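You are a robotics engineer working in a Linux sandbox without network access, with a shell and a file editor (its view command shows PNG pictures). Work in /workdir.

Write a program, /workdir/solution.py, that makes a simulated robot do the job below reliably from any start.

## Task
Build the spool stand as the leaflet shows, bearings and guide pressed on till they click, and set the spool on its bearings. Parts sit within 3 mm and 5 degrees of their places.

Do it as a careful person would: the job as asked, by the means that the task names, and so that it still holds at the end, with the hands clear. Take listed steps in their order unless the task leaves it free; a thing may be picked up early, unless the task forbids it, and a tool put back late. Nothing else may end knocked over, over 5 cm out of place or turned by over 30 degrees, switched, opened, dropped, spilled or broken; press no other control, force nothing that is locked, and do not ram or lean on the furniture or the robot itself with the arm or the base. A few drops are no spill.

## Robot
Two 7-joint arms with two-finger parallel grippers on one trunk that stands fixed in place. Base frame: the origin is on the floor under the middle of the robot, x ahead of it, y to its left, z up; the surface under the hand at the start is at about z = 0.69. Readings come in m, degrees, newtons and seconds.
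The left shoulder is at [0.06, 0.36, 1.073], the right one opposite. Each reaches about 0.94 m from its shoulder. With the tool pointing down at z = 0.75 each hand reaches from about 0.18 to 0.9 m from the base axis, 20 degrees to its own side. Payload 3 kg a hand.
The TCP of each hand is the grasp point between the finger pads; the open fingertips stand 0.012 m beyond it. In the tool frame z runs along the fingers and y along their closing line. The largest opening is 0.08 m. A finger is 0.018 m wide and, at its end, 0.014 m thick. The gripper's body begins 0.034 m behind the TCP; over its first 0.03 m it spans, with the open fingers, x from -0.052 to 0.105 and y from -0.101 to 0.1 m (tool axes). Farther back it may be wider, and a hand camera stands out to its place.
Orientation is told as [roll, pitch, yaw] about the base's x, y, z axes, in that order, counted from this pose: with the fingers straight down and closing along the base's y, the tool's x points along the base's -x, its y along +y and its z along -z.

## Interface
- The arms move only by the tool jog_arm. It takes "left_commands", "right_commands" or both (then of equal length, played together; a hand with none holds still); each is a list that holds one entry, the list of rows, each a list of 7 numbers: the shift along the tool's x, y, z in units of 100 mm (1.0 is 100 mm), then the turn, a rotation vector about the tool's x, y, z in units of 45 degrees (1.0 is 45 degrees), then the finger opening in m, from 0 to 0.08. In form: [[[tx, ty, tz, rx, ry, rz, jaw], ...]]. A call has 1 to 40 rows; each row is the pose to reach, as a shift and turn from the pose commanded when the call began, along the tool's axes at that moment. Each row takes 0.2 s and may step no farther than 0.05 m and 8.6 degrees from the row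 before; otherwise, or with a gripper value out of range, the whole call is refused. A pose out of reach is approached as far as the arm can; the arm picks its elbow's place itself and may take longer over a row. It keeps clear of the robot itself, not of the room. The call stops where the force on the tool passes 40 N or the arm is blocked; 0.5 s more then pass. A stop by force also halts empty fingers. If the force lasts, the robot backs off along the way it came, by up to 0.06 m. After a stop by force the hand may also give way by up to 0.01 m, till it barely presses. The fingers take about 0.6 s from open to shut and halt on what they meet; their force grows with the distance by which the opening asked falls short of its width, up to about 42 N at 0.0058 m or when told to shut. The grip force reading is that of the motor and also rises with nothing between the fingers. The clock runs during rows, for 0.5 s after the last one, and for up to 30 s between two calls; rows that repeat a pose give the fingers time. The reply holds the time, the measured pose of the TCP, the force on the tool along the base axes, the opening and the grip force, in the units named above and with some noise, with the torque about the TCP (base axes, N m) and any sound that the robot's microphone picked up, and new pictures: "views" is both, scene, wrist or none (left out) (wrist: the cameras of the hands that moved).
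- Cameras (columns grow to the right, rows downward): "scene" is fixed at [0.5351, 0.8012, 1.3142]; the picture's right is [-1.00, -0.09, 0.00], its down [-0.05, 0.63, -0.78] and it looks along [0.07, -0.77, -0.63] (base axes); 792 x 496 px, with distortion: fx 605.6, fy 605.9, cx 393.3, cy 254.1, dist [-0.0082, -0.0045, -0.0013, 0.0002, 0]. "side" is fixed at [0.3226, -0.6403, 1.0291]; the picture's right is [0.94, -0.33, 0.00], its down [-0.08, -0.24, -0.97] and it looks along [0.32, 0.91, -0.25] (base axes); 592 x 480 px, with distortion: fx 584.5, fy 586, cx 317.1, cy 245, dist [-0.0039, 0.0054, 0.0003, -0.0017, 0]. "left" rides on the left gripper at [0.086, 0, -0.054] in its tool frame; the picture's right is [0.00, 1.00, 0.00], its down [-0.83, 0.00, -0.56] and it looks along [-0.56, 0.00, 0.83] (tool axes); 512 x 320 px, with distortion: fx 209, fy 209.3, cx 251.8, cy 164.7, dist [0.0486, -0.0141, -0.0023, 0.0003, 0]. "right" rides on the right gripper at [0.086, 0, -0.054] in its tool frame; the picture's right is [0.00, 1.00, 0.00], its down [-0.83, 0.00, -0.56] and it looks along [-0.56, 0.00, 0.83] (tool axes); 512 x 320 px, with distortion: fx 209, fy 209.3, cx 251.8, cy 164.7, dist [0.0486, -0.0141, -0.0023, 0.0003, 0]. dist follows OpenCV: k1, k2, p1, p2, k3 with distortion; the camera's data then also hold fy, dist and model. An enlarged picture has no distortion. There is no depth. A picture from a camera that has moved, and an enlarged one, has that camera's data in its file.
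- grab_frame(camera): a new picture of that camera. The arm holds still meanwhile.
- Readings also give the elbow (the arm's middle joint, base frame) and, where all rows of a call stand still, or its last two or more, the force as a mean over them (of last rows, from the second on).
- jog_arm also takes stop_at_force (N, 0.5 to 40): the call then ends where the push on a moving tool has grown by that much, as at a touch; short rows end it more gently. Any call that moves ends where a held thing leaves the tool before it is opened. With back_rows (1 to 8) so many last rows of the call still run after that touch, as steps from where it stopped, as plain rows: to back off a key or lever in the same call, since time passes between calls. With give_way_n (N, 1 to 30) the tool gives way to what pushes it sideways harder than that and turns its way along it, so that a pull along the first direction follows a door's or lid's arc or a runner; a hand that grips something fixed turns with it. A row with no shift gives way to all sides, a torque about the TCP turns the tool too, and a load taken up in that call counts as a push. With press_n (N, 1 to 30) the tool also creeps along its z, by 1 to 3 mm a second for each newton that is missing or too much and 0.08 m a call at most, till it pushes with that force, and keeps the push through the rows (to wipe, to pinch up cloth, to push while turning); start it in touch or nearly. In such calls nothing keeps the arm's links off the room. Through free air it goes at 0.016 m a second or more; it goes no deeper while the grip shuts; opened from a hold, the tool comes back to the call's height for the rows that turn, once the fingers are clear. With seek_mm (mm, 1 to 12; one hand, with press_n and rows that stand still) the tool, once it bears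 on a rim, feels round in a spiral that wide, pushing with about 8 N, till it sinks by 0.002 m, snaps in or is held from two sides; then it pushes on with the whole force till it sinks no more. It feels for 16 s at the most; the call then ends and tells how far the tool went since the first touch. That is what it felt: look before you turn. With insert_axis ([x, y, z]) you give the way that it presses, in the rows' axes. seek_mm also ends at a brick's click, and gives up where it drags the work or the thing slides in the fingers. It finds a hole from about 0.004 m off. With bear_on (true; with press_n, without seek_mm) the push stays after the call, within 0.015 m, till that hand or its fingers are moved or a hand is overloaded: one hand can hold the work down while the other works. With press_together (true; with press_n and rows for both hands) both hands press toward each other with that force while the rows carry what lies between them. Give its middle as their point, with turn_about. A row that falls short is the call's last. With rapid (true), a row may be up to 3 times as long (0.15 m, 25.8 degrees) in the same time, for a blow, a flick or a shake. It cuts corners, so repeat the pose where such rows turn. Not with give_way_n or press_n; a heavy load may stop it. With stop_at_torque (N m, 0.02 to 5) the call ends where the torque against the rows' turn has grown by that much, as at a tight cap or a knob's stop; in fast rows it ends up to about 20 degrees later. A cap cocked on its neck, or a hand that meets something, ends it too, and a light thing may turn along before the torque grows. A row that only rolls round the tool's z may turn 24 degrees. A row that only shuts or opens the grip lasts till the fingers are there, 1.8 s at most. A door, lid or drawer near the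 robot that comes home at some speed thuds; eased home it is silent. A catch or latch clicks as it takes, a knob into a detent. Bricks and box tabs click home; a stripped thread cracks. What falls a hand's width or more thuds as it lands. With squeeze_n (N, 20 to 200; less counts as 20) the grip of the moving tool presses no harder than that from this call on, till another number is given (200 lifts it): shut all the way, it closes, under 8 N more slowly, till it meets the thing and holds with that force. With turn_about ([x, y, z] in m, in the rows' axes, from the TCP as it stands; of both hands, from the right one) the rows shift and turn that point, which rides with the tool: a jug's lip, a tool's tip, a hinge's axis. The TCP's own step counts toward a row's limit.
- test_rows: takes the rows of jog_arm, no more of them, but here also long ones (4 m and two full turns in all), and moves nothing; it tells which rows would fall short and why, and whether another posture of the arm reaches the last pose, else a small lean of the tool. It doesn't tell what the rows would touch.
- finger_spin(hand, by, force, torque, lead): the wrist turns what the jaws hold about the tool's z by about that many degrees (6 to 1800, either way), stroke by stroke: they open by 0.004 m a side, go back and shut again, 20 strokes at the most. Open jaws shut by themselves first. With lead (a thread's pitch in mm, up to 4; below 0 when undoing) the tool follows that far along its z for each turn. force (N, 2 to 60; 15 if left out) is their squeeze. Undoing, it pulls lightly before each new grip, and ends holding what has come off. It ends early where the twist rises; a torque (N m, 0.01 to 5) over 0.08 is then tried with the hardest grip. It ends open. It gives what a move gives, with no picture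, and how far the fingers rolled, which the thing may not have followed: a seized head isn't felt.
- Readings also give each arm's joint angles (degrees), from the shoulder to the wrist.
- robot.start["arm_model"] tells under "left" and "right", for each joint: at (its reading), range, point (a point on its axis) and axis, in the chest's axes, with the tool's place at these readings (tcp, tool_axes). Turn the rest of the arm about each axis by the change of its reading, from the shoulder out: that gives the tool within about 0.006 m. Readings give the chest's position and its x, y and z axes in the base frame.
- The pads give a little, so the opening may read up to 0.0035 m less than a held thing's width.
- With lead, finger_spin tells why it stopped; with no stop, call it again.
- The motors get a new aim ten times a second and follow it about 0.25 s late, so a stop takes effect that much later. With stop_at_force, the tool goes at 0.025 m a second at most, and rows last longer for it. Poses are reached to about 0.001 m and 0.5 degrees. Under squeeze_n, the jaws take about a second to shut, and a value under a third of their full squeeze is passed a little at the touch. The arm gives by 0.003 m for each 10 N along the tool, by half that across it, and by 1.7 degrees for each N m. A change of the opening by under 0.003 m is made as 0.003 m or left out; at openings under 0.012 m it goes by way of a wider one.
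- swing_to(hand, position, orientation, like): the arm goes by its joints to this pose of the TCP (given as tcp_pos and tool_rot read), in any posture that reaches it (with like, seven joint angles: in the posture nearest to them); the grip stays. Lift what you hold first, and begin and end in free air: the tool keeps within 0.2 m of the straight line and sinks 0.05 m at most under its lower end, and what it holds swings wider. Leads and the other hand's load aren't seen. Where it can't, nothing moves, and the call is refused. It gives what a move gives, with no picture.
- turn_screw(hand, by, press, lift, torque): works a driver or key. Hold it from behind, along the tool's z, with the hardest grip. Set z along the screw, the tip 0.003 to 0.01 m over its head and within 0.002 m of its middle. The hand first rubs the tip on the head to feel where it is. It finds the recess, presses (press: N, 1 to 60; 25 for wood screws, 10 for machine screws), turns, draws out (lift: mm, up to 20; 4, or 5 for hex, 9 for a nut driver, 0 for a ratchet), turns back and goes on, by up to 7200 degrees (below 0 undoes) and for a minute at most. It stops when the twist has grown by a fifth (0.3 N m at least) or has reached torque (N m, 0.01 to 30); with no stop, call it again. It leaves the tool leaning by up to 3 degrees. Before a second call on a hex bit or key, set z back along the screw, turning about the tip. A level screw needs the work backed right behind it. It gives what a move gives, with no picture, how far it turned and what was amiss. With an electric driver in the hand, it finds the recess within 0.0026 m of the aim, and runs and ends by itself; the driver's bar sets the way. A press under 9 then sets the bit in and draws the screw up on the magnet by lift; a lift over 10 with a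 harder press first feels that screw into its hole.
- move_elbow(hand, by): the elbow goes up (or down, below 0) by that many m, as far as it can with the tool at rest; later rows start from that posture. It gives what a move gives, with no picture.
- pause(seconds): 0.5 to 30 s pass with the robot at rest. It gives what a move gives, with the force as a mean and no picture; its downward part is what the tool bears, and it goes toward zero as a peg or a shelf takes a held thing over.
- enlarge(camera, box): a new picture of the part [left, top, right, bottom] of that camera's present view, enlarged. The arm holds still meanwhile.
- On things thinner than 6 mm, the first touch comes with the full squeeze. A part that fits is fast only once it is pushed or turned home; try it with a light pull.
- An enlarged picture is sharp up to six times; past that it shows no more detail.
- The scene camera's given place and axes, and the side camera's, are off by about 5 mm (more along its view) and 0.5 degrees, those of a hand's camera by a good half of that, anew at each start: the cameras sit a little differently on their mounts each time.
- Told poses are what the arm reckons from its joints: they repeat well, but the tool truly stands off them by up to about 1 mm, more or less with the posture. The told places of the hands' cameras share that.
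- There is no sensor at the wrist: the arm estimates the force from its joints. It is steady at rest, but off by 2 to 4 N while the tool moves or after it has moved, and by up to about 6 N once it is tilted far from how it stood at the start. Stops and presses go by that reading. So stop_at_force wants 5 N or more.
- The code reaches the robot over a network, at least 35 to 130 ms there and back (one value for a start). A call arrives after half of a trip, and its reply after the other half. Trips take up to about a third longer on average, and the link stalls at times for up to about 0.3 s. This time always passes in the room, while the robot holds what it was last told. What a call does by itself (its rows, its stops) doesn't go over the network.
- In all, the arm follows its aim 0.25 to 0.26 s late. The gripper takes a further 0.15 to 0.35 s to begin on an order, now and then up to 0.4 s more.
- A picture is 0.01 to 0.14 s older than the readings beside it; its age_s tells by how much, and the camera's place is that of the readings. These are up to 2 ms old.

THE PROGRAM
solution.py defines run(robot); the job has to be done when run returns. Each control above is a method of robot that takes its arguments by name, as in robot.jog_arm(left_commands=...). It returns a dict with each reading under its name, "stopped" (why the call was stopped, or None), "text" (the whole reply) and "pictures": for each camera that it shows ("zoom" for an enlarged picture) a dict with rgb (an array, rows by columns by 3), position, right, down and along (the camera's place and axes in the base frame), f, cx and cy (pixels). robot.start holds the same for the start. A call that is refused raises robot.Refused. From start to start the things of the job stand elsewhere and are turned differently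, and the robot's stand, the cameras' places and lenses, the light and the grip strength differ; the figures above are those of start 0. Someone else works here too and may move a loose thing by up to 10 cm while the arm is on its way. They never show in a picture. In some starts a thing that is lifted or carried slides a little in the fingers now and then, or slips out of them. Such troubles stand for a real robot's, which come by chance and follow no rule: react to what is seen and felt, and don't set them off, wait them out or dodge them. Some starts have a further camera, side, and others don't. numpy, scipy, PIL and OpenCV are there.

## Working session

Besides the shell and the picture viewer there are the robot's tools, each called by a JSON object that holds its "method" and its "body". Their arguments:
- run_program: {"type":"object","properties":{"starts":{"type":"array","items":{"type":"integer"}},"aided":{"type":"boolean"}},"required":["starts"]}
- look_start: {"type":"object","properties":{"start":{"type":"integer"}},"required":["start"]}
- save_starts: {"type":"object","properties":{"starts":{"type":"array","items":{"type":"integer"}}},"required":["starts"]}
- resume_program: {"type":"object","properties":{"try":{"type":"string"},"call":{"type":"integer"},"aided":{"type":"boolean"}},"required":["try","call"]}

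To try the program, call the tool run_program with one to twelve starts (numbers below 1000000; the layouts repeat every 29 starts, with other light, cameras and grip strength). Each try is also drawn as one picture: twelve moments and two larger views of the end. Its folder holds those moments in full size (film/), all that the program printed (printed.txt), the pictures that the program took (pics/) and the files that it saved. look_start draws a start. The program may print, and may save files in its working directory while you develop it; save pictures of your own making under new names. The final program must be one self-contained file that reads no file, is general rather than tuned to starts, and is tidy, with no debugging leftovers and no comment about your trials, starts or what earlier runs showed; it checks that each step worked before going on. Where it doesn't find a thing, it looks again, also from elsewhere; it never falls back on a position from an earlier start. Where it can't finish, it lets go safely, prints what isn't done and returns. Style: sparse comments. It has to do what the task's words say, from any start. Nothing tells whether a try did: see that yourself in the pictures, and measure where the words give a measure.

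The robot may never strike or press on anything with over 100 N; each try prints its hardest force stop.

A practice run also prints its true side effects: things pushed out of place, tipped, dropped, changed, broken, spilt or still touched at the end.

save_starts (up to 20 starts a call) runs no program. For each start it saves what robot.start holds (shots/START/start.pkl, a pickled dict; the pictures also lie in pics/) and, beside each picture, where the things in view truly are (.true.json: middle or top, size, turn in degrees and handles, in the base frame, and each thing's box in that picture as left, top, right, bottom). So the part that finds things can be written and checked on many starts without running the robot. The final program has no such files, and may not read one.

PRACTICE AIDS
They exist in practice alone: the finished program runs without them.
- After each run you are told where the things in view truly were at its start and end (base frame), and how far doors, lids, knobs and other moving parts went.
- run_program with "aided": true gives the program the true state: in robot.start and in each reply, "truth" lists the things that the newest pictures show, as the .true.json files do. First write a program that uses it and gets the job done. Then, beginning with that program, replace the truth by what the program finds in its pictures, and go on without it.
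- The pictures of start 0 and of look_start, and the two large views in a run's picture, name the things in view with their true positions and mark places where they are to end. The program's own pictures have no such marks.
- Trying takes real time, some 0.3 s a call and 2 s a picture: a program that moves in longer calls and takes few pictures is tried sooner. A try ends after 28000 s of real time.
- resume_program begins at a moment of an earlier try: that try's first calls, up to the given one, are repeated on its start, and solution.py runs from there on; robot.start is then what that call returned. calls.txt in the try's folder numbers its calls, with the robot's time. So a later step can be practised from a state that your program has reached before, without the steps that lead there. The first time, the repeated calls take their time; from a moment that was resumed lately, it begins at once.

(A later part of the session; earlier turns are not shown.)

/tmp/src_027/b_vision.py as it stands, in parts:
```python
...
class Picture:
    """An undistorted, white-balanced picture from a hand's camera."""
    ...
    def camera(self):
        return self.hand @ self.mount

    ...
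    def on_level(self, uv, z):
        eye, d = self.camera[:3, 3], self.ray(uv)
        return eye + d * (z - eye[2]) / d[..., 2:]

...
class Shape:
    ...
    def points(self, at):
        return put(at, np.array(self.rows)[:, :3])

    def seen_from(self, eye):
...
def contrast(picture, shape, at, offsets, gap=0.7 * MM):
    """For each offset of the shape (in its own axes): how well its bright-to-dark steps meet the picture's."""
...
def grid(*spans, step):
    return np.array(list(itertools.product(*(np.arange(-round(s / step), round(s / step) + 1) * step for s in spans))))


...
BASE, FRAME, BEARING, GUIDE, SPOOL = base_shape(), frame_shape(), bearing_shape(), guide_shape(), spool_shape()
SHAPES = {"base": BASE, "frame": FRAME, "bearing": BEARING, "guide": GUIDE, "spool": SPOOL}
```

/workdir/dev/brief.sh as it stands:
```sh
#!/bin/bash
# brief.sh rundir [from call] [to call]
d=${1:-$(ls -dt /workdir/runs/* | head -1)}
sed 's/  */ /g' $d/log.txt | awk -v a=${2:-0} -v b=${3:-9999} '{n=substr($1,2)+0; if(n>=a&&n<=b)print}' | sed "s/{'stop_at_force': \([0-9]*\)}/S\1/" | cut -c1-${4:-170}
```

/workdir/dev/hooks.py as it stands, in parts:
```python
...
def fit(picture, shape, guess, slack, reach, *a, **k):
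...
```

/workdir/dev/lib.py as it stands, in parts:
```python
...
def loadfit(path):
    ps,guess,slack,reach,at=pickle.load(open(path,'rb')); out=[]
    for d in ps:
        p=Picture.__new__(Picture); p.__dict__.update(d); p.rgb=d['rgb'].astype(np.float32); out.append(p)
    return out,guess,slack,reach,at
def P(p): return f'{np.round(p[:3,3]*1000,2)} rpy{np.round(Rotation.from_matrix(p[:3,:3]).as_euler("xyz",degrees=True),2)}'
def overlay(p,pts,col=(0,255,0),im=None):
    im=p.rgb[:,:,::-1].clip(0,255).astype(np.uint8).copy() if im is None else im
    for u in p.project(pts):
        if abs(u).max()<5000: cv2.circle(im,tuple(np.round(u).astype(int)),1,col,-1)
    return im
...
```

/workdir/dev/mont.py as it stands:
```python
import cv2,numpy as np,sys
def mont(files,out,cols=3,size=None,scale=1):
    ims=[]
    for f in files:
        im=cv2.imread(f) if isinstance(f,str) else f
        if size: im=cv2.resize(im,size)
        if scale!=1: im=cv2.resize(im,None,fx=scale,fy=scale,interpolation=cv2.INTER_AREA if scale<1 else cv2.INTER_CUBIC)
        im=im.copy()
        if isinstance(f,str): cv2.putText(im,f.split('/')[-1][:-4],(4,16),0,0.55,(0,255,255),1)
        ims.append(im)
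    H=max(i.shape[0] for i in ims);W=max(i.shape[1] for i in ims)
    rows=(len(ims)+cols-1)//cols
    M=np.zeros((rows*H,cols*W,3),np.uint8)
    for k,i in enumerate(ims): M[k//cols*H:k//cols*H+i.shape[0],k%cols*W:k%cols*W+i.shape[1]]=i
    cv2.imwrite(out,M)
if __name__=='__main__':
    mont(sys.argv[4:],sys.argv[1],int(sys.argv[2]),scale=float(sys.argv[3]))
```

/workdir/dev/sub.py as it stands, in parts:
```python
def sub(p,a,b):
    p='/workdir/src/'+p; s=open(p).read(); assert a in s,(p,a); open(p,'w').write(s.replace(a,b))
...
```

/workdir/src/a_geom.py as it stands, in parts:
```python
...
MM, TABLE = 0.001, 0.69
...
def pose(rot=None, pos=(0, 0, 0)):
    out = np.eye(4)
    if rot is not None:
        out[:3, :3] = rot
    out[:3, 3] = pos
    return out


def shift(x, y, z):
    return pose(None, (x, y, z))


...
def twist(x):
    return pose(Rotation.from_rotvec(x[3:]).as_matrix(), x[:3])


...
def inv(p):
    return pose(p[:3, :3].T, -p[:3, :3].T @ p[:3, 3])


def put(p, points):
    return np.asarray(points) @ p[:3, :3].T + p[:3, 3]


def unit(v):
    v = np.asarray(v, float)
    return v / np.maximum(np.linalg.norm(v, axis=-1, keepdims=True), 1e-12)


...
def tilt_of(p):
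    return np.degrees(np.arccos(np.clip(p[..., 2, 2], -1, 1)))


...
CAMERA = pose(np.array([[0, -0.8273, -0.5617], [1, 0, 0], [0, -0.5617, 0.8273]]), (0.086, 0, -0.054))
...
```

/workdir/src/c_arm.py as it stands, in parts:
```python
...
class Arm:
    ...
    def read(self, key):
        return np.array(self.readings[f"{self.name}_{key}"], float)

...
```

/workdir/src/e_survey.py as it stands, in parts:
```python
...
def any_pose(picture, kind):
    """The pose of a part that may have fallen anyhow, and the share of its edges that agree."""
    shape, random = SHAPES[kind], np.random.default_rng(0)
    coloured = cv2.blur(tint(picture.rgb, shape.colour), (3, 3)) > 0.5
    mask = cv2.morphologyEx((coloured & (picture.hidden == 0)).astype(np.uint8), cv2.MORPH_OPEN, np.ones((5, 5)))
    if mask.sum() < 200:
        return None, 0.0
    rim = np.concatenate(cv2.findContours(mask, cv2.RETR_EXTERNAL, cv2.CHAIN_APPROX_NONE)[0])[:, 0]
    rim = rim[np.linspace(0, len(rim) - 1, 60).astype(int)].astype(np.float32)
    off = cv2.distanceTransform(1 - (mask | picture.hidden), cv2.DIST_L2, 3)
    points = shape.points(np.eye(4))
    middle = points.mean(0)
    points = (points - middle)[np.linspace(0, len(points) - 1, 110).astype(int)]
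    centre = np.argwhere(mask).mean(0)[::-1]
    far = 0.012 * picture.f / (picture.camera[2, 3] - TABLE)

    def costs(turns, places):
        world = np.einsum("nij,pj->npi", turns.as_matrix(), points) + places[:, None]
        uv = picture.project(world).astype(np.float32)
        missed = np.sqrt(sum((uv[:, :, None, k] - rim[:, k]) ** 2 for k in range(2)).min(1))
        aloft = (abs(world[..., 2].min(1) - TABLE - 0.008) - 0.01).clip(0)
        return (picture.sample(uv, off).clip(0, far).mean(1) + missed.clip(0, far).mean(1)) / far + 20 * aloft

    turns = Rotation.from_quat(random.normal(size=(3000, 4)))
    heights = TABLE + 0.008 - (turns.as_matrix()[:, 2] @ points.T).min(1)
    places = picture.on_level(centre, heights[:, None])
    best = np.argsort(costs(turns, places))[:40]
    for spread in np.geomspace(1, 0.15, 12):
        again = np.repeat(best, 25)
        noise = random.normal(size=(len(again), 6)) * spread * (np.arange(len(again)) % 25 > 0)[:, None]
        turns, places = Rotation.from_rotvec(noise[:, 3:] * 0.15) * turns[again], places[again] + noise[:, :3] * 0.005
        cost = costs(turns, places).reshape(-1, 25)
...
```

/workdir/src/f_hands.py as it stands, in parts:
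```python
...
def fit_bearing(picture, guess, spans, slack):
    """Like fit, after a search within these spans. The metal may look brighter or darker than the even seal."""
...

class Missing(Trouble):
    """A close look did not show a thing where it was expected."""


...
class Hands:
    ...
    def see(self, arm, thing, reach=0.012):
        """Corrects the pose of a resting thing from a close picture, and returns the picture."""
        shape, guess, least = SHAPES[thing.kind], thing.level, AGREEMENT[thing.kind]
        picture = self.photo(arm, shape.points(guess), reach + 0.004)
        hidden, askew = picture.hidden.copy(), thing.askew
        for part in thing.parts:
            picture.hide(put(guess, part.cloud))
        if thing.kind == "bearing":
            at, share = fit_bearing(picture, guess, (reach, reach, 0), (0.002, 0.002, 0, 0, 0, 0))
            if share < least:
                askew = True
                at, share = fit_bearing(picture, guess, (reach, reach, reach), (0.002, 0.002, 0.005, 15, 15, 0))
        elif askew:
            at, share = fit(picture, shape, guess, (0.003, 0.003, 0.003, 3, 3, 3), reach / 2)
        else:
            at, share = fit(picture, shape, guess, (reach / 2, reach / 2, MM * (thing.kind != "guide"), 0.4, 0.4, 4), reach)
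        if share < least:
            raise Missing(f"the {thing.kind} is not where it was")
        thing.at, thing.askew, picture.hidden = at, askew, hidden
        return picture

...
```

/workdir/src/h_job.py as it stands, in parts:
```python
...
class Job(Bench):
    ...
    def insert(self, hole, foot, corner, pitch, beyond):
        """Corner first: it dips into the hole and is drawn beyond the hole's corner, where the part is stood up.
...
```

```bash
cd /workdir; python dev/mont.py /tmp/m.png 2 1 runs/028_start6/any087.jpg runs/028_start6/any088.jpg runs/028_start6/any103.jpg runs/028_start6/any104.jpg; grep -E '>>|!!|<<|ROOM|any[0-9]|slipped|thud' runs/028_start6/log.txt | grep -v 'lower' | sed 's/  */ /g' | cut -c1-200 | tail -n +131; dev/brief.sh runs/028_start6 172 183 220
```

```text
[308] << insert 7.63
[311] >> press 0 15 base
[317] << press 0.3
[317] >> build_side -1
[317] >> place_base
[317] >> fetch_frame 
[317] >> fit_bearings frame
[321] << gaps [None, None]
[321] >> fetch_bearing
[321] >> pick left bearing 0.04 
[325] !! pick the bearing is not where it was
[325] >> pick left bearing 0.04 
[327] !! pick the bearing is not where it was
[327] >> pick left bearing 0.04 
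[329] !! pick the bearing is not where it was
[329] >> pick left bearing 0.04 
[331] !! pick the bearing is not where it was
[331] >> pick left bearing 0.04 
[338] >> set_bearing frame 
[339] !! set_bearing the bearing slipped out of the left hand
[339] !! fit_bearings the bearing slipped out of the left hand
[339] !! fetch_frame the bearing slipped out of the left hand
[339] !! build_side the bearing slipped out of the left hand
[339] >> recover False
[342] >> look_round
[351] >> find_bearings
[365] >> make_out frame
[367] any145 frame share 0.99 1.4s
[367] << make_out frame [711.61 597.24 693.56] rpy[ 0.59 0.3 60.12] False tilt 1
[367] ROOM spool[ 697 -185 766]-27 base[625 199 706]-175 frame[712 597 694]60 guide[ 560 -191 694]-86 bearing[735 24 697]0
[367] >> build_side -1
[367] >> place_base
[367] >> fetch_frame 
[367] >> fit_bearings frame
[370] << gaps [None, None]
[370] >> fetch_bearing
[370] >> pick left bearing 0.04 
[377] >> set_bearing frame 
[378] >> see_load left
[384] >> press 0.012 34 frame
[389] << press 0.2
[389] >> fetch_bearing
[389] >> pick left bearing 0.04 
[393] !! pick the bearing is not where it was
[393] >> pick left bearing 0.04 
[395] !! pick the bearing is not where it was
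[395] >> pick left bearing 0.04 
[397] !! pick the bearing is not where it was
[397] >> pick left bearing 0.04 
[400] !! pick the bearing is not where it was
[400] !! fetch_bearing no loose bearing is to be had
[400] !! fit_bearings no loose bearing is to be had
[400] !! fetch_frame no loose bearing is to be had
[400] !! build_side no loose bearing is to be had
[172] fit70 orange share 0.88 [615.17 421.09 693.81] rpy[ -0.01 0.24 -90.28] moved [-0.52 0.31 -0.19] [-0. 0.24 -0.67]
[172] fit71 None share 1.00 [643.43 462.8 705.57] rpy[ -0.01 0.24 -90.28] moved [ 0.44 0.12 -1.07] [0. 0. 0.]
[172] fit72 None share 0.98 [643.13 378.54 705.59] rpy[ -0.01 0.24 -90.28] moved [ 0.16 0.07 -0.13] [0. 0. 0.]
[172] << gaps [-0.91, -0.53]
[172] >> pick left frame 0.036 
[173] jog l t=364.7 [625. 420.3 752.4] [ 0. 0. -89.7] F [-0.7 1.1 -1.1] w 0.0799 q [ 11 120 -83] 
[174] jog l t=367.3 [625.6 420.8 738.5] [ 0. 0. -90.2] F [-0.2 1.5 0.8] w 0.0357 q [ 11 119 -83] 
[175] fit73 orange share 0.91 [615.15 420.91 694.07] rpy[ 0.09 0.2 -90.24] moved [ 0.18 -0.02 0.07] [0.09 0.2 0.04]
[176] jog l t=368.7 [625.1 420.6 729.5] [ 0. 0. -90.2] F [ 0.7 0.5 -0.5] w 0.0357 q [ 10 118 -83] 
[176] off [-0.1 -0.3 -1.5] 0.0
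[177] jog l t=370.0 [625.5 421.4 731.4] [ 0. 0. -90.2] F [-0.7 0.5 -1. ] w 0.0357 q [ 10 118 -83] 
[177] >> lower left 
[178] jog l t=372.2 [625.2 420.8 704.1] [ 0. 0. -90.2] F [ 0.2 0. -0.1] w 0.0357 q [ 9 117 -83] S10 
[178] << lower 0.6
[179] jog l t=373.8 [625.2 420.8 704.1] [ 0. 0. -90.2] F [ 0.3 0. -0.2] w 0.019 q [ 9 117 -83] 
[180] jog l t=375.4 [625.2 420.7 729.4] [ 0. 0. -90.2] F [ 0.3 0. -0.1] w 0.0 q [ 10 118 -83] stopped in row 6 (left hand): the held thing left the tool; the commanded pose is now the measured one
[180] !! pick the frame slipped out of the left hand
[180] !! fetch_frame the frame slipped out of the left hand
[180] !! build_side the frame slipped out of the left hand
[180] >> recover False
[181] jog l t=376.8 [625.3 420.7 729.4] [ 0. 0. -90.2] F [ 0.3 0.1 -0.2] w 0.0119 q [ 10 118 -83] 
[182] jog l t=378.7 [625.3 420.7 789.5] [ 0. 0. -90.2] F [ 0.2 -0.2 -0.7] w 0.0119 q [ 14 121 -85] 
[183] jog r t=380.7 [ 419. -479.9 1020. ] [-0.1 0. -0.1] F [ 1. -0.4 0.7] w 0.0796 q [-13 153 -12] 
[183] >> look_round
```

View /tmp/m.png

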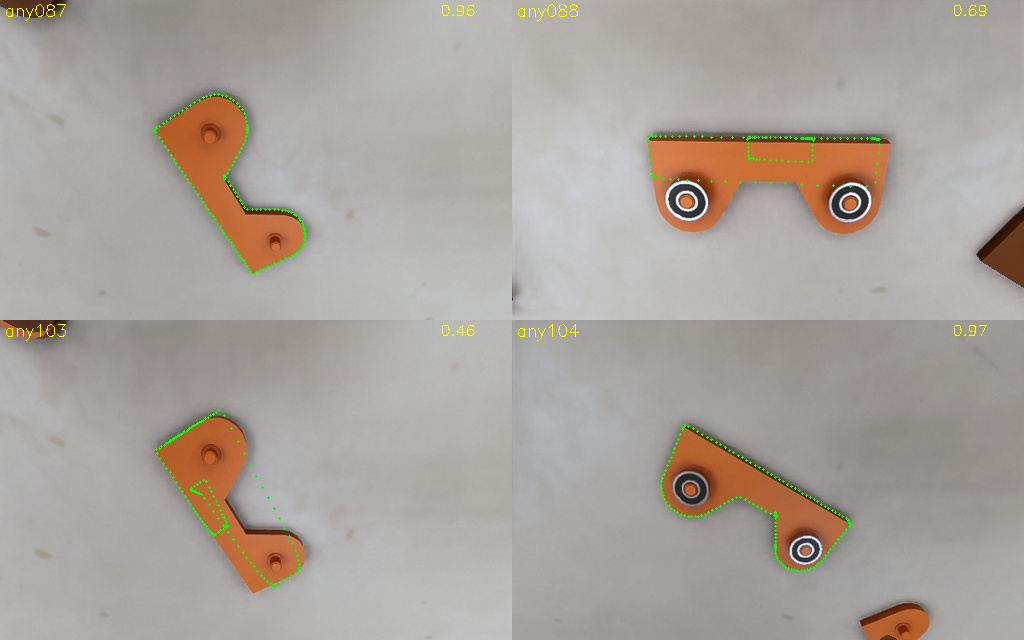

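```bash
cd /workdir; dev/brief.sh runs/028_start6 321 331 200 | grep -v jog; dev/brief.sh runs/028_start6 389 400 200 | grep -v jog; ls runs/028_start6/pics | tail -12
```

```text
[321] fit130 orange share 0.95 [712.25 597.77 693.9 ] rpy[ 0.07 0.26 60.08] moved [ 0.83 -0.29 -0.1 ] [ 0.07 0.26 -0. ]
[321] << gaps [None, None]
[321] >> fetch_bearing
[321] >> pick left bearing 0.04 
[323] off [-1. -0.1 -2. ] 0.4
[325] fit131 None share 0.17 [577.26 29.11 701. ] rpy[0. 0. 0.] moved [-0.21 -0.31 0. ] [0. 0. 0.]
[325] fit132 None share 0.28 [575.36 28. 702.9 ] rpy[1.44 4.46 0.06] moved [-1.27 -0.81 1.06] [1.43 4.46 0. ]
[325] !! pick the bearing is not where it was
[325] >> pick left bearing 0.04 
[327] !! pick the bearing is not where it was
[327] >> pick left bearing 0.04 
[329] !! pick the bearing is not where it was
[329] >> pick left bearing 0.04 
[331] !! pick the bearing is not where it was
[331] >> pick left bearing 0.04 
[389] off [ 2.8 1.8 -1.4] 0.6
[389] << press 0.2
[389] >> fetch_bearing
[389] >> pick left bearing 0.04 
[390] off [ 2.7 1.9 -1.5] 0.6
[391] off [ 4.9 0.7 -3.1] 0.5
[393] !! pick the bearing is not where it was
[393] >> pick left bearing 0.04 
[395] !! pick the bearing is not where it was
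[395] >> pick left bearing 0.04 
[397] !! pick the bearing is not where it was
[397] >> pick left bearing 0.04 
[400] !! pick the bearing is not where it was
[400] !! fetch_bearing no loose bearing is to be had
[400] !! fit_bearings no loose bearing is to be had
[400] !! fetch_frame no loose bearing is to be had
[400] !! build_side no loose bearing is to be had
429_zoom.json
429_zoom.png
430_zoom.json
430_zoom.png
443_zoom.json
443_zoom.png
445_zoom.json
445_zoom.png
447_zoom.json
447_zoom.png
451_zoom.json
451_zoom.png
```

```bash
cd /workdir; ls runs/028_start6/pics/*.png | tail -42 | tr '\n' ' '; python dev/mont.py /tmp/m.png 3 0.8 runs/028_start6/fit131_0.jpg runs/028_start6/fit132_0.jpg runs/028_start6/pics/443_zoom.png runs/028_start6/pics/445_zoom.png runs/028_start6/pics/447_zoom.png runs/028_start6/pics/451_zoom.png
```

```text
runs/028_start6/pics/307_zoom.png runs/028_start6/pics/308_zoom.png runs/028_start6/pics/313_zoom.png runs/028_start6/pics/315_zoom.png runs/028_start6/pics/317_zoom.png runs/028_start6/pics/320_zoom.png runs/028_start6/pics/328_zoom.png runs/028_start6/pics/339_zoom.png runs/028_start6/pics/349_zoom.png runs/028_start6/pics/350_zoom.png runs/028_start6/pics/357_zoom.png runs/028_start6/pics/367_zoom.png runs/028_start6/pics/372_zoom.png runs/028_start6/pics/374_zoom.png runs/028_start6/pics/376_zoom.png runs/028_start6/pics/378_zoom.png runs/028_start6/pics/381_zoom.png runs/028_start6/pics/396_zoom.png runs/028_start6/pics/397_zoom.png runs/028_start6/pics/398_zoom.png runs/028_start6/pics/399_zoom.png runs/028_start6/pics/400_zoom.png runs/028_start6/pics/401_zoom.png runs/028_start6/pics/402_zoom.png runs/028_start6/pics/403_zoom.png runs/028_start6/pics/404_zoom.png runs/028_start6/pics/405_zoom.png runs/028_start6/pics/406_zoom.png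 runs/028_start6/pics/407_zoom.png runs/028_start6/pics/408_zoom.png runs/028_start6/pics/410_zoom.png runs/028_start6/pics/411_zoom.png runs/028_start6/pics/412_zoom.png runs/028_start6/pics/416_zoom.png runs/028_start6/pics/419_zoom.png runs/028_start6/pics/422_zoom.png runs/028_start6/pics/429_zoom.png runs/028_start6/pics/430_zoom.png runs/028_start6/pics/443_zoom.png runs/028_start6/pics/445_zoom.png runs/028_start6/pics/447_zoom.png runs/028_start6/pics/451_zoom.png 
```

View /tmp/m.png

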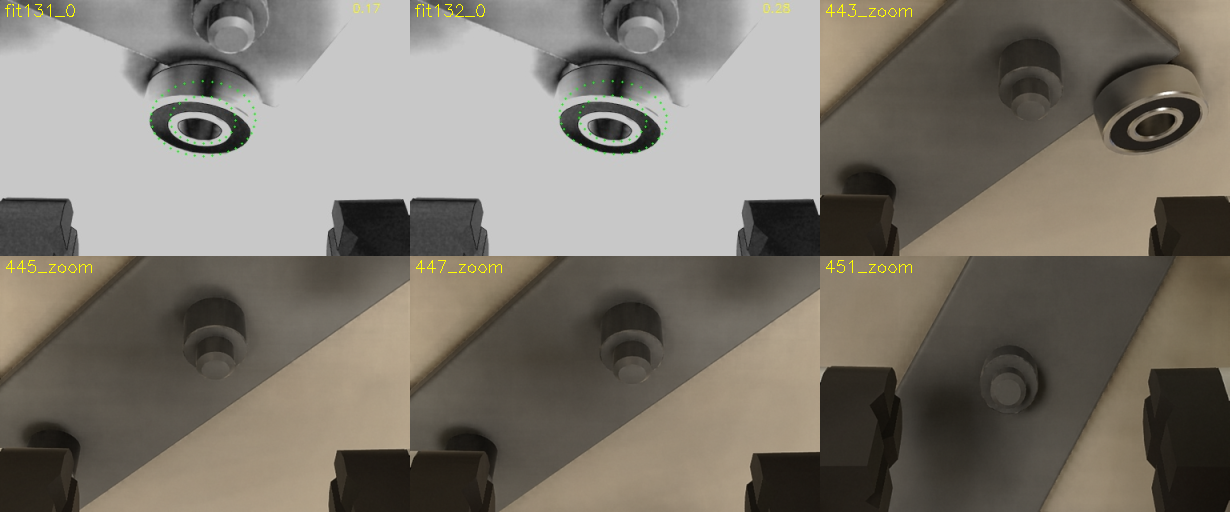

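```bash
cd /workdir; n=$(grep -n 'load_spool' runs/028_start7/log.txt | head -1 | cut -d: -f1); tail -n +$n runs/028_start7/log.txt | sed 's/  */ /g' | grep -v -E 'fit[0-9]+ (None|orange|teal)' | cut -c1-190 | head -120
```

```text
[287] >> load_spool
[287] >> pick left spool 0.08 
[288] jog l t=643.3 [762. 211.7 864.5] [-0.5 -1.2 26.5] F [-0.4 -0.2 -0.6] w 0.0298 q [ 7 86 42] 
[288] off [ 1.8 -0.9 -1.3] 0.7
[289] jog l t=650.2 [ 716.5 -224.3 863.7] [ 0.1 -40.3 -9.5] F [-1.1 -1.1 0.2] w 0.0796 q [-6 52 61] 
[289] off [ 2. -0.6 -2.1] 0.4
[290] jog l t=651.3 [ 715. -224.6 866.1] [ 0.1 -40.3 -10. ] F [-1.9 -1.5 -0.8] w 0.0796 q [-6 53 61] 
[291] fit82 purple share 0.98 [ 733.84 -226.3 767.14] rpy[ 0.14 -0. -9.81] moved [1.08 0.71 1.14] [ 0.14 -0. -0.11]
[292] jog l t=652.6 [ 715.6 -223.5 858.2] [ 0.1 -40.3 -10. ] F [-0.9 -1.4 1.1] w 0.0796 q [-6 52 61] 
[292] >> lower left 
[293] jog l t=655.5 [ 715.8 -223.8 817.5] [ 0.1 -40.4 -10. ] F [-0.5 -0.8 1.5] w 0.0796 q [-7 47 62] {'stop_at_force': 10} 
[293] << lower 0.76
[294] jog l t=657.5 [ 716. -223.7 816.7] [ 0. -40.3 -10. ] F [-0.7 -0.9 1. ] w 0.0459 q [-7 47 62] 
[295] jog l t=659.3 [ 716.4 -222.9 841.5] [ 0.2 -40.1 -10.1] F [ 0.3 -1.8 -3.3] w 0.0459 q [-6 50 61] 
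[296] jog l t=666.2 [600.9 245.6 863.2] [ 0.2 -0.3 -63.7] F [-1.4 0.3 -4.1] w 0.0461 q [ 27 126 -39] 
[296] off [ 1.5 -0.4 -0. ] 0.4
[297] jog l t=667.3 [599.7 246.7 863.4] [ -0.5 -0.2 -63.7] F [-0.3 1. -4.2] w 0.0461 q [ 27 126 -40] 
[298] fit83 blue share 0.94 [729.08 272.68 706.6 ] rpy[ 0.02 -0.3 -63.06] moved [ 1.07 -2.48 0.6 ] [ 0.03 -0.3 0.32]
[298] >> see_load left
[299] fit84 purple share 0.00 [591.41 263.52 812.96] rpy[ -0.63 39.97 -64.01] moved [0. 0. 0.] [0. 0. 0.]
[299] !! see_load the spool does not sit as it should in the left hand
[299] !! load_spool the spool does not sit as it should in the left hand
[299] >> recover False
[300] jog l t=669.2 [600.1 246.8 883.8] [ -0.5 -0.2 -63.7] F [-1.7 0.4 -5.3] w 0.0461 q [ 29 126 -42] 
[301] jog r t=671.3 [ 420. -479.7 1019.8] [-0.2 -0.1 0.2] F [-0.2 -0.8 -0.3] w 0.0298 q [-16 153 -11] 
[301] >> put_away left
[301] >> set_down left 
[302] jog l t=674.9 [699. 81.4 834.5] [ 8.9 0.6 -108.3] F [-1.8 -0.2 1.3] w 0.0027 q [ 29 97 -62] stopped in row 12 (left hand): the held thing left the tool; the commanded pose is now the m
[302] !! set_down the spool slipped out of the left hand
[302] !! put_away the spool slipped out of the left hand
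[302] !! recover the spool slipped out of the left hand
[302] >> recover False
[303] jog l t=677.1 [699. 81.4 834.5] [ 8.9 0.7 -108.3] F [-1.7 -0.3 0. ] w 0.0146 q [ 29 97 -62] 
[303] off [ 1.2 -0. 2.3] 0.2
[304] jog l t=678.9 [689.4 83.5 893.5] [ 8.9 0.6 -108.3] F [-0.4 -0.5 -0.5] w 0.0146 q [ 32 101 -64] 
[304] off [ 0.7 -0.3 2.1] 0.1
[305] jog r t=681.0 [ 419.9 -479.7 1019.8] [-0.2 -0.1 0.2] F [-0.3 -0.4 -0.8] w 0.0298 q [-16 153 -11] 
[305] >> look_round
[306] jog l t=682.0 [689.2 83.5 901.9] [ 8.9 0.6 -108.3] F [-1.2 -0.8 -1.6] w 0.0146 q [ 33 101 -65] 
[306] off [ 0.5 -0.3 1.9] 0.1
[307] jog l t=688.7 [ 490.5 399.4 1083. ] [0.3 0. 0. ] F [-0.8 -0.5 -1.7] w 0.0797 q [ 13 138 -9] 
[307] off [ 0.5 -0.6 3. ] 0.3
[308] jog l t=689.9 [ 490.9 399.3 1080. ] [-0.1 0.2 0. ] F [-1.2 -0.2 -0.8] w 0.0797 q [ 13 138 -9] 
[309] jog r t=690.8 [ 419.9 -479.7 1019.8] [-0.2 -0.1 0.2] F [ 0.1 0.1 -0.2] w 0.0298 q [-16 153 -11] 
[310] jog r t=698.8 [ 488.6 40.4 1078.2] [ 0.1 -0.2 0. ] F [-0.7 0.4 -0.1] w 0.0801 q [ 22 109 45] 
[310] off [-1.4 0.4 -1.8] 0.2
[311] jog r t=699.9 [ 489.9 40.6 1079.9] [-0.4 0. 0. ] F [-1.8 -0.8 -1. ] w 0.0801 q [ 22 108 45] 
[313] fit85 purple share 0.52 [747.2 95.43 766. ] rpy[ 0. 0. 72.4] moved [-1.87 4.46 0. ] [ 0. 0. -1.6]
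[313] fit86 purple share 0.56 [743.88 93.49 766. ] rpy[ 0. 0. 73.56] moved [-4.65 7.12 0. ] [ 0. 0. -0.44]
[313] fit87 blue share 0.20 [721.21 265.67 706. ] rpy[ 0. 0. 125.27] moved [2.84 1.58 0. ] [0. 0. 5.27]
[313] fit88 blue share 0.38 [730.78 270.32 706. ] rpy[ 0. 0. -63.02] moved [-2.09 9.03 0. ] [ 0. 0. -3.02]
[313] fit89 blue share 0.38 [728.64 272.79 706. ] rpy[ 0. 0. 117.03] moved [ 5.29 -8.42 0. ] [ 0. 0. -2.97]
[313] fit90 blue share 0.44 [728.65 272.84 706. ] rpy[ 0. 0. -62.94] moved [-5.33 8.44 0. ] [ 0. 0. -2.94]
[314] fit91 blue share 0.31 [731.8 271.27 706. ] rpy[ 0. 0. -63.01] moved [2.83 2.09 0. ] [ 0. 0. -0.06]
[314] fit92 blue share 0.32 [731.79 271.27 706. ] rpy[ 0. 0. 116.98] moved [-2.82 -2.09 0. ] [ 0. 0. -0.08]
[314] >> find_bearings
[327] jog r t=718.0 [ 420.4 -480.2 1022.4] [-0.4 0. 0. ] F [-0.1 1.1 0.6] w 0.0801 q [-14 152 -11] 
[327] off [ 0.4 -0.2 2.4] 0.4
[328] jog r t=719.1 [ 420.5 -480.2 1020.5] [ 0.1 -0.2 0. ] F [0.2 1.1 0.5] w 0.0801 q [-15 153 -11] 
[328] ROOM spool[744 93 766]74 base[732 271 706]117
[328] >> load_spool
[328] >> pick left spool 0.08 
[329] jog l t=725.8 [743.9 92.9 866.1] [ -0.2 -0.1 -106.6] F [-1.4 -0.1 -0.7] w 0.0797 q [ 23 78 -74] 
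[330] fit93 purple share 0.93 [750.85 93.04 760.76] rpy[ 0.05 0. 71.53] moved [ 1.53 -6.82 -5.24] [ 0.05 0. -2.03]
[331] jog l t=727.0 [750.7 92.4 857.8] [ -0.1 -0.1 -108.4] F [-2.1 0.1 -0.8] w 0.0797 q [ 23 75 -76] 
[331] >> lower left 
[332] jog l t=729.8 [751.5 92.4 820. ] [ -0.1 -0.1 -108.4] F [-0.5 0.2 0.5] w 0.0797 q [ 22 75 -76] {'stop_at_force': 10} 
[332] << lower -0.0
[333] jog l t=731.3 [751.3 92.5 820. ] [ 0. -0.1 -108.4] F [-1. 0. 0.6] w 0.0459 q [ 22 75 -76] 
[334] jog l t=733.0 [751.1 92.3 845.2] [ -0.1 -0.1 -108.4] F [-0.9 0. -5.9] w 0.0459 q [ 22 75 -76] 
[335] jog l t=737.0 [603.8 236.6 866.7] [ -0.2 -0.1 -63.1] F [-1.4 -0.5 -4.2] w 0.0459 q [ 17 125 -43] 
[336] fit94 blue share 0.86 [730.36 270.58 705.43] rpy[ -0.14 -0.24 117.12] moved [ 0.03 1.58 -0.57] [-0.14 -0.24 0.14]
[336] >> see_load left
[337] fit95 purple share 0.70 [603.05 236.85 807.58] rpy[ 0.42 -0.6 116.74] moved [ 0.39 -0.33 -5.12] [ 0.15 -0.79 -0.07]
[338] jog l t=740.0 [716.8 249.4 884.2] [ 11.9 -1.2 -62.8] F [-1.4 -0.8 -4.2] w 0.0459 q [ 10 108 -37] 
[339] jog l t=748.5 [736.2 259.1 873.2] [ 1.7 -0.9 -62.5] F [-4.6 2.8 20.6] w 0.0459 q [ 15 96 -46] HEARD {'heard': 'pop'} heard: pop
[340] jog l t=749.7 [737.9 259.5 873.2] [ 1.4 -0.8 -62.5] F [-7. 1.8 24.2] w 0.0459 q [ 15 96 -46] 
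[340] off [ 2.4 -0.3 16.1] 1.3
[340] >> lower left 7 0.001
[341] jog l t=751.4 [739. 260.4 873.3] [ 2. -1. -62.4] F [ 0.1 0.2 -0.5] w 0.0459 q [ 15 96 -46] {'stop_at_force': 7} stopped in row 6 (left hand): touch
[341] off [ 3.5 0.6 16.4] 1.9
[341] << lower 28.18
[342] jog l t=753.8 [738.8 259.1 906.9] [ 1.6 -0.9 -62.5] F [-0.5 -0.9 -4.4] w 0.0459 q [ 16 96 -46] 
[342] off [ 2.9 -0.9 14.8] 1.5
[343] jog l t=756.8 [607.2 236.4 878.3] [ 1.2 0.1 -62.9] F [-1.7 -0.7 -4.2] w 0.0459 q [ 17 125 -42] 
[343] off [ 3.3 -0.8 11.4] 1.2
[344] jog l t=758.0 [603.6 236.8 868.1] [ 0.4 -0.5 -62.9] F [-0.6 -0.7 -3.9] w 0.0459 q [ 18 126 -42] 
[345] jog l t=759.1 [603.8 237.9 866.5] [ 0.1 -0.1 -62.9] F [-0.4 -1.1 -4.3] w 0.0459 q [ 17 125 -42] 
[346] fit96 blue share 0.90 [727.74 269.95 706.67] rpy[ 0.09 0.29 119.17] moved [0.64 2.62 0.67] [0.08 0.29 2.04]
[346] >> see_load left
[347] fit97 purple share 0.64 [602.88 239.56 807.58] rpy[ -0.07 -0.67 116.87] moved [ 1.27 -0.2 0.18] [-0.22 -0.01 -0.02]
[348] jog l t=762.8 [753.2 270.2 883.1] [-12. -0.5 -60.3] F [-2.4 -0.2 -5. ] w 0.0459 q [ 17 78 -51] 
[349] jog l t=763.9 [753.7 268.8 883.9] [-12.4 -0.7 -60.3] F [-1.5 0.7 -5.7] w 0.0459 q [ 17 78 -51] 
[350] jog l t=772.4 [737.3 259.5 862.9] [ -0.5 -0.8 -60.8] F [-3.1 1.8 4.3] w 0.0459 q [ 14 94 -46] 
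[351] jog l t=773.8 [736.2 259.3 862.5] [ -0.1 -1. -60.8] F [-1.3 2. 7.3] w 0.0459 q [ 14 95 -45] 
[351] off [1.5 0.6 5.6] 0.2
[351] >> lower left 7 0.001
[352] jog l t=775.5 [735.9 259. 862.8] [ -0.3 -1. -60.8] F [-1.2 0.8 -1.8] w 0.0459 q [ 14 95 -46] {'stop_at_force': 7} stopped in row 6 (left hand): touch
[352] off [1.2 0.3 6.1] 0.3
[352] << lower 17.86
[353] jog l t=777.9 [734.3 258.3 897.4] [ -0.4 -1. -60.8] F [-0.9 0.4 -6. ] w 0.0459 q [ 15 95 -46] 
[353] off [-0. -0.2 5.5] 0.4
[354] jog l t=781.0 [604.3 237.1 872.1] [ -0.3 0. -62.9] F [-0.8 -0.6 -5. ] w 0.0459 q [ 17 125 -43] 
[354] off [ 0.4 -0.1 5.2] 0.3
[355] jog l t=782.1 [603.9 236.8 867.9] [ 0. -0.4 -62.9] F [-0.7 -0.6 -4.4] w 0.0459 q [ 17 125 -43] 
[356] fit98 blue share 0.82 [729.52 267.8 705.36] rpy[ -0.21 -0.38 119.33] moved [-2.75 -0.5 -0.64] [-0.21 -0.38 0.16]
[356] >> see_load left
[357] fit99 purple share 0.63 [603.04 238.24 808.94] rpy[ -0. -0.09 116.93] moved [ 0.11 -0.06 -0.03] [-0.04 0.26 0.04]
[358] jog l t=785.1 [717.2 244.7 885. ] [ 12. -0.9 -60.8] F [-1. 0.4 -4.4] w 0.0459 q [ 9 107 -34] 
[359] jog l t=793.7 [735.4 254.8 873.5] [ 1.4 -0.7 -60.5] F [-4.2 2.1 18.2] w 0.0459 q [ 14 96 -44] 
[360] jog l t=795.0 [737.7 256.3 873.6] [ 1. -0.8 -60.4] F [-7.5 1.2 23.7] w 0.0459 q [ 14 95 -44] 
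[360] off [ 1.9 0.5 16.6] 1.1
[360] >> lower left 7 0.001
[361] jog l t=796.8 [738.6 256.4 874. ] [ 1.6 -0.9 -60.4] F [-0.3 0.5 -0.6] w 0.0459 q [ 14 96 -44] {'stop_at_force': 7} stopped in row 6 (left hand): touch
[361] off [ 2.8 0.6 17.3] 1.7
[361] << lower 29.04
[362] jog l t=799.2 [738.5 256.1 907.7] [ 1.3 -0.9 -60.4] F [-0.3 -0.6 -5.6] w 0.0459 q [ 15 95 -45] 
[362] off [ 2.2 0.1 15.7] 1.4
[362] !! load_spool the spool does not go between the frames
[362] >> recover False
```

```bash
cd /workdir; python dev/mont.py /tmp/m.png 2 1 runs/028_start7/fit084_0.jpg runs/028_start7/fit095_0.jpg runs/028_start7/fit093_0.jpg runs/028_start7/fit092_0.jpg
```

```text
(no output)
```

View /tmp/m.png

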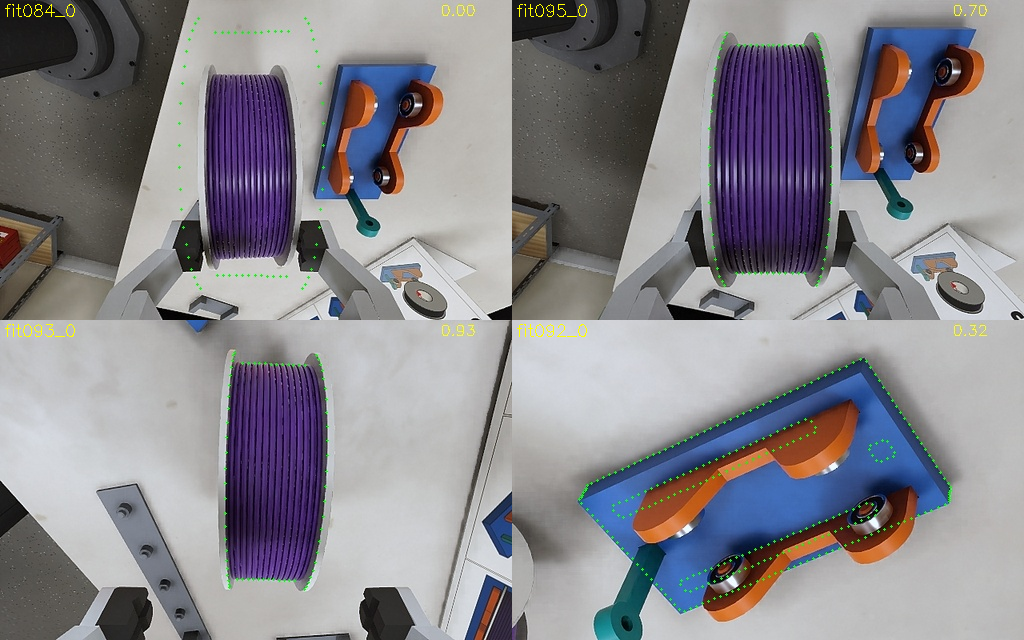

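```bash
cd /workdir; cat dev/lib.py | head -40; cat > /tmp/t.py <<'E'
import sys; sys.path.insert(0,'/workdir/dev')
from lib import *
r=loadfit('/workdir/runs/028_start7/fit084.pkl'); print(type(r), len(r))
pics,guess,slack,reach,at=r
p=pics[0] if isinstance(pics,list) else pics
la=inv(p.hand)@guess; print(P(la))
best=[]
for dx in np.arange(-0.04,0.041,0.008):
  for dz in np.arange(-0.016,0.025,0.008):
    g=p.hand@shift(dx,0,dz)@la
    a,s=fit(p,SPOOL,g,slack,reach); best.append((s,a))
best.sort(key=lambda b:-b[0])
for s,a in best[:4]: print(s,P(inv(p.hand)@a))
E
python /tmp/t.py; grep -h -A1 "see_load" runs/027*/log.txt | grep purple | sed 's/  */ /g' | cut -c1-170
```

```text
import sys,pickle,glob,os
sys.path.insert(0,'/workdir/dev')
exec(''.join(open(f).read() for f in sorted(glob.glob('/workdir/src/[a-y]_*.py'))))
from mont import mont
np.set_printoptions(precision=2,suppress=True,linewidth=170)
def loadfit(path):
    ps,guess,slack,reach,at=pickle.load(open(path,'rb')); out=[]
    for d in ps:
        p=Picture.__new__(Picture); p.__dict__.update(d); p.rgb=d['rgb'].astype(np.float32); out.append(p)
    return out,guess,slack,reach,at
def P(p): return f'{np.round(p[:3,3]*1000,2)} rpy{np.round(Rotation.from_matrix(p[:3,:3]).as_euler("xyz",degrees=True),2)}'
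def overlay(p,pts,col=(0,255,0),im=None):
    im=p.rgb[:,:,::-1].clip(0,255).astype(np.uint8).copy() if im is None else im
    for u in p.project(pts):
        if abs(u).max()<5000: cv2.circle(im,tuple(np.round(u).astype(int)),1,col,-1)
    return im
def loadsurvey(path):
    ps,T,rd=pickle.load(open(path,'rb')); out=[]
    for d in ps:
        p=Picture.__new__(Picture); p.__dict__.update(d); p.rgb=d['rgb'].astype(np.float32); out.append(p)
    return out,list({(t['name'],tuple(t['centre'])):t for t in T}.values()),rd
<class 'tuple'> 5
[19.05  0.54 50.32] rpy[-179.84  -40.3   179.75]
0.9552238805970149 [-4.85 -3.96 74.68] rpy[ 175.6   -39.7  -176.49]
0.9402985074626866 [-4.88 -3.89 74.75] rpy[ 175.62  -40.26 -176.51]
0.9393939393939394 [-4.93 -3.81 74.79] rpy[ 175.63  -41.   -176.53]
0.9393939393939394 [-4.9  -3.85 74.77] rpy[ 175.63  -40.64 -176.53]
[304] fit94 purple share 0.70 [660.67 78.29 900.65] rpy[ 0.11 -49.11 89.71] moved [-0. -0.48 1.98] [-0.02 0.9 -0.03]
[316] fit96 purple share 0.55 [540.62 139.29 844.22] rpy[179.53 -81.47 -83.63] moved [ 0.55 -0.8 -2.43] [ 0.35 1.55 -0.12]
[308] fit93 purple share 0.70 [667.78 215.94 842.76] rpy[ 0.06 19.67 -53.77] moved [-0.27 -0.16 -0.35] [ 0.18 -0.24 0.24]
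[316] fit95 purple share 0.63 [815.56 320.61 842.95] rpy[ 0.18 20.02 -54.06] moved [-0.17 0.05 0.16] [-0.04 -0.11 0.08]
[282] fit81 purple share 0.79 [683.35 229.94 841.96] rpy[ 0.06 19.28 -48.38] moved [-0.65 -0.07 -0.91] [-0.04 -0.44 -0.23]
[264] fit67 purple share 0.57 [708.86 407.16 842.32] rpy[ 0.01 1.82 -33.3 ] moved [-0.67 -0.26 -0.08] [-0.07 2.05 0.03]
```

```bash
cd /workdir/dev; cat sub.py; cat > /tmp/e.py <<'E'
import sys; sys.path.insert(0,'/workdir/dev')
from sub import *
f='e_survey.py'
import os
F='/workdir/src/e_survey.py'
s=open(F).read()
a=s.index('    if mask.sum() < 200:'); b=s.index('    rim = np.concatenate(')
s=s[:a]+'''    if mask.sum() < 200:
        return None, 0.0
    far = 0.012 * picture.f / (picture.camera[2, 3] - TABLE)
    _, labels, stats, _ = cv2.connectedComponentsWithStats(cv2.dilate(mask, np.ones((int(far), int(far)))))
    mask *= labels == 1 + stats[1:, cv2.CC_STAT_AREA].argmax()
'''+s[b:]
s=s.replace('''    far = 0.012 * picture.f / (picture.camera[2, 3] - TABLE)

    def costs''','''
    def costs''')
a=s.index('    turns = Rotation.from_quat(random')
s=s[:a]+'''    square = [Rotation.from_euler("z", yaw, degrees=True) * Rotation.create_group("O") for yaw in range(0, 90, 9)]
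    turns = Rotation.concatenate(square + [Rotation.from_quat(random.normal(size=(3000, 4)))])
    heights = TABLE + 0.008 - (turns.as_matrix()[:, 2] @ points.T).min(1)
    places = picture.on_level(centre, heights[:, None])
    order = np.argsort(costs(turns, places))
    best = np.concatenate([order[(abs(turns.as_matrix()[order, 2, axis]) > 0.85)][:16] for axis in range(3)] + [order[:16]])
    for spread in np.geomspace(1, 0.15, 12):
        again = np.repeat(best, 25)
        noise = random.normal(size=(len(again), 6)) * spread * (np.arange(len(again)) % 25 > 0)[:, None]
        turns, places = Rotation.from_rotvec(noise[:, 3:] * 0.15) * turns[again], places[again] + noise[:, :3] * 0.005
        cost = costs(turns, places).reshape(-1, 25)
        best = (np.arange(len(cost)) * 25 + cost.argmin(1))[np.argsort(cost.min(1))]
    guesses = [pose(turns[k].as_matrix(), places[k]) @ shift(*-middle) for k in best[:16]]
    fits = [fit(picture, shape, guess, (0.006, 0.006, 0.006, 8, 8, 8), 0.004) for guess in guesses]
    return max(fits, key=lambda f: f[1] - costs(Rotation.from_matrix([f[0][:3, :3]]), put(f[0], [middle]))[0])
'''
open(F,'w').write(s)
E
python /tmp/e.py; cat > t_any.py <<'E'
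from lib import *
import time
fs=[f for a in sys.argv[1:] for f in sorted(glob.glob(a))]; ims=[]
for f in fs:
    ps,kind,_,_,old=loadfit(f); p=ps[0]; t=time.time(); at,s=any_pose(p,kind)
    print(f[-24:],kind,f'{s:.2f} {time.time()-t:.1f}s',P(at) if at is not None else None, f'tilt {tilt_of(at):.0f}' if at is not None else '')
    if at is not None:
        n=f'/tmp/any_{len(ims)}.jpg'; cv2.imwrite(n,overlay(p,put(at,SHAPES[kind].seen_from(put(inv(at),p.camera[:3,3]))[0]))); ims.append(n)
E
python t_any.py '../runs/028*/any*.pkl'
```

```text
def sub(p,a,b):
    p='/workdir/src/'+p; s=open(p).read(); assert a in s,(p,a); open(p,'w').write(s.replace(a,b))
def cut(p,a,b,new):
    p='/workdir/src/'+p; s=open(p).read(); i=s.index(a); j=s.index(b,i) if b else len(s); open(p,'w').write(s[:i]+new+s[j:])
ns/028_start6/any029.pkl frame 1.00 2.1s [613.13 420.01 694.25] rpy[-179.47    0.05   90.12] tilt 179
ns/028_start6/any030.pkl frame 0.97 2.1s [621.84 207.   693.6 ] rpy[ 179.49   -0.26 -161.24] tilt 179
ns/028_start6/any061.pkl frame 1.00 2.0s [613.28 419.97 694.41] rpy[ -0.66   0.09 -89.75] tilt 1
ns/028_start6/any062.pkl frame 0.96 1.7s [711.47 597.75 693.73] rpy[ 0.54  0.12 60.15] tilt 1
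ns/028_start6/any087.pkl frame 0.97 2.0s [711.93 597.77 692.91] rpy[ 0.01  0.1  60.19] tilt 0
ns/028_start6/any088.pkl frame 1.00 2.0s [614.3  420.33 694.3 ] rpy[-179.46   -0.01   89.87] tilt 179
ns/028_start6/any103.pkl frame 0.98 1.8s [711.55 597.5  693.87] rpy[ 0.32  0.31 60.08] tilt 0
ns/028_start6/any104.pkl frame 0.97 1.7s [614.55 420.07 694.52] rpy[ -0.97  -0.03 -90.05] tilt 1
ns/028_start6/any119.pkl frame 0.97 1.9s [711.62 597.22 693.64] rpy[ 179.52   -0.27 -119.91] tilt 179
ns/028_start6/any120.pkl frame 0.97 2.3s [614.49 420.07 694.49] rpy[-178.86    0.12   89.89] tilt 179
ns/028_start6/any145.pkl frame 0.99 2.2s [711.63 597.25 693.55] rpy[ 0.47  0.27 60.12] tilt 1
ns/028_start7/any044.pkl guide 0.84 1.9s [ 588.06 -148.4   693.21] rpy[-3.49  1.67 84.56] tilt 4
```

```bash
cd /workdir/dev; cat > /tmp/e.py <<'E'
import sys; sys.path.insert(0,'/workdir/dev')
from sub import *
sub('f_hands.py','''class Missing(Trouble):''','''def any_bearing(picture, near, reach):
    """Like fit_bearing, for one that may lie tilted or at another height."""
    view, offsets = unit(near - picture.camera[:3, 3]), grid(reach, reach, 0, step=0.8 * MM)
    guesses = [twist(np.r_[near + view * deeper, np.radians(tilt)]) for deeper in (-0.012, -0.005, 0.002, 0.009)
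               for tilt in grid(30, 30, 0, step=10) if np.linalg.norm(tilt) < 35]
    guess = max(guesses, key=lambda at: contrast(picture, BEARING, at, offsets).max())
    return fit_bearing(picture, guess, (reach, reach, 0), (0.003, 0.003, 0.003, 8, 8, 0))


class Missing(Trouble):''')
sub('f_hands.py','''            if share < least:
                askew = True
                at, share = fit_bearing(picture, guess, (reach, reach, reach), (0.002, 0.002, 0.005, 15, 15, 0))
''','''            if share < 0.75:
                (at, share), askew = max([((at, share + 0.1), askew), (any_bearing(picture, guess[:3, 3], reach), True)],
                                         key=lambda option: option[0][1])
''')
E
python /tmp/e.py; cat >> lib.py <<'E'
import json
from PIL import Image
def loadpic(run,name,arm=0):
    st=pickle.load(open(sorted(glob.glob(f'/workdir/runs/{run}/state*.pkl'))[-1],'rb')); a=st['arms'][arm]
    raw=json.load(open(f'/workdir/runs/{run}/pics/{name}.json')); raw['rgb']=np.array(Image.open(f'/workdir/runs/{run}/pics/{name}.png').convert('RGB'))
    rot=Rotation.from_matrix(np.stack([raw['right'],raw['down'],raw['along']],1)).as_matrix()
    return Picture(raw,pose(rot,raw['position'])@inv(CAMERA),a['mount'],a['white'])
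E
cat ../runs/028_start6/pics/443_zoom.json; cat > /tmp/t.py <<'E'
import sys; sys.path.insert(0,'/workdir/dev')
from lib import *
import time
ims=[]
for n,near in (('367',(0.579,0.031,0.701)),('443',(0.579,0.031,0.701)),('443',(0.585,0.025,0.697)),('445',(0.62,0.0,0.709))):
    p=loadpic('028_start6',n+'_zoom'); t=time.time()
    at,s=any_bearing(p,np.array(near),0.012); print(s,P(at),tilt_of(at),time.time()-t)
    cv2.imwrite(f'/tmp/b{len(ims)}.jpg',overlay(p,BEARING.points(at))); ims.append(f'/tmp/b{len(ims)}.jpg')
E
python /tmp/t.py; python mont.py /tmp/m.png 2 0.8 /tmp/b[0-3].jpg
```

```text
{"position": [0.4948, 0.0786, 0.7925], "right": [0.7099, 0.7043, 0.0049], "down": [0.5792, -0.5876, 0.565], "along": [0.4008, -0.3982, -0.8251], "f": 790.5, "cx": 258.9, "cy": -15.9, "age_s": 0.023}0.0 [579.79  35.84 701.98] rpy[-30.29  -9.54   2.59] 31.622776601683793 2.357527017593384
0.95 [580.87  29.78 698.91] rpy[-0.11 15.87  0.  ] 15.871715321324292 2.223952054977417
0.95 [580.78  29.83 699.  ] rpy[-0.09 15.93  0.  ] 15.93444652727036 2.2401340007781982
0.0 [627.5   -1.53 704.26] rpy[20.83 19.58  3.63] 28.28427124746191 2.1961958408355713
```

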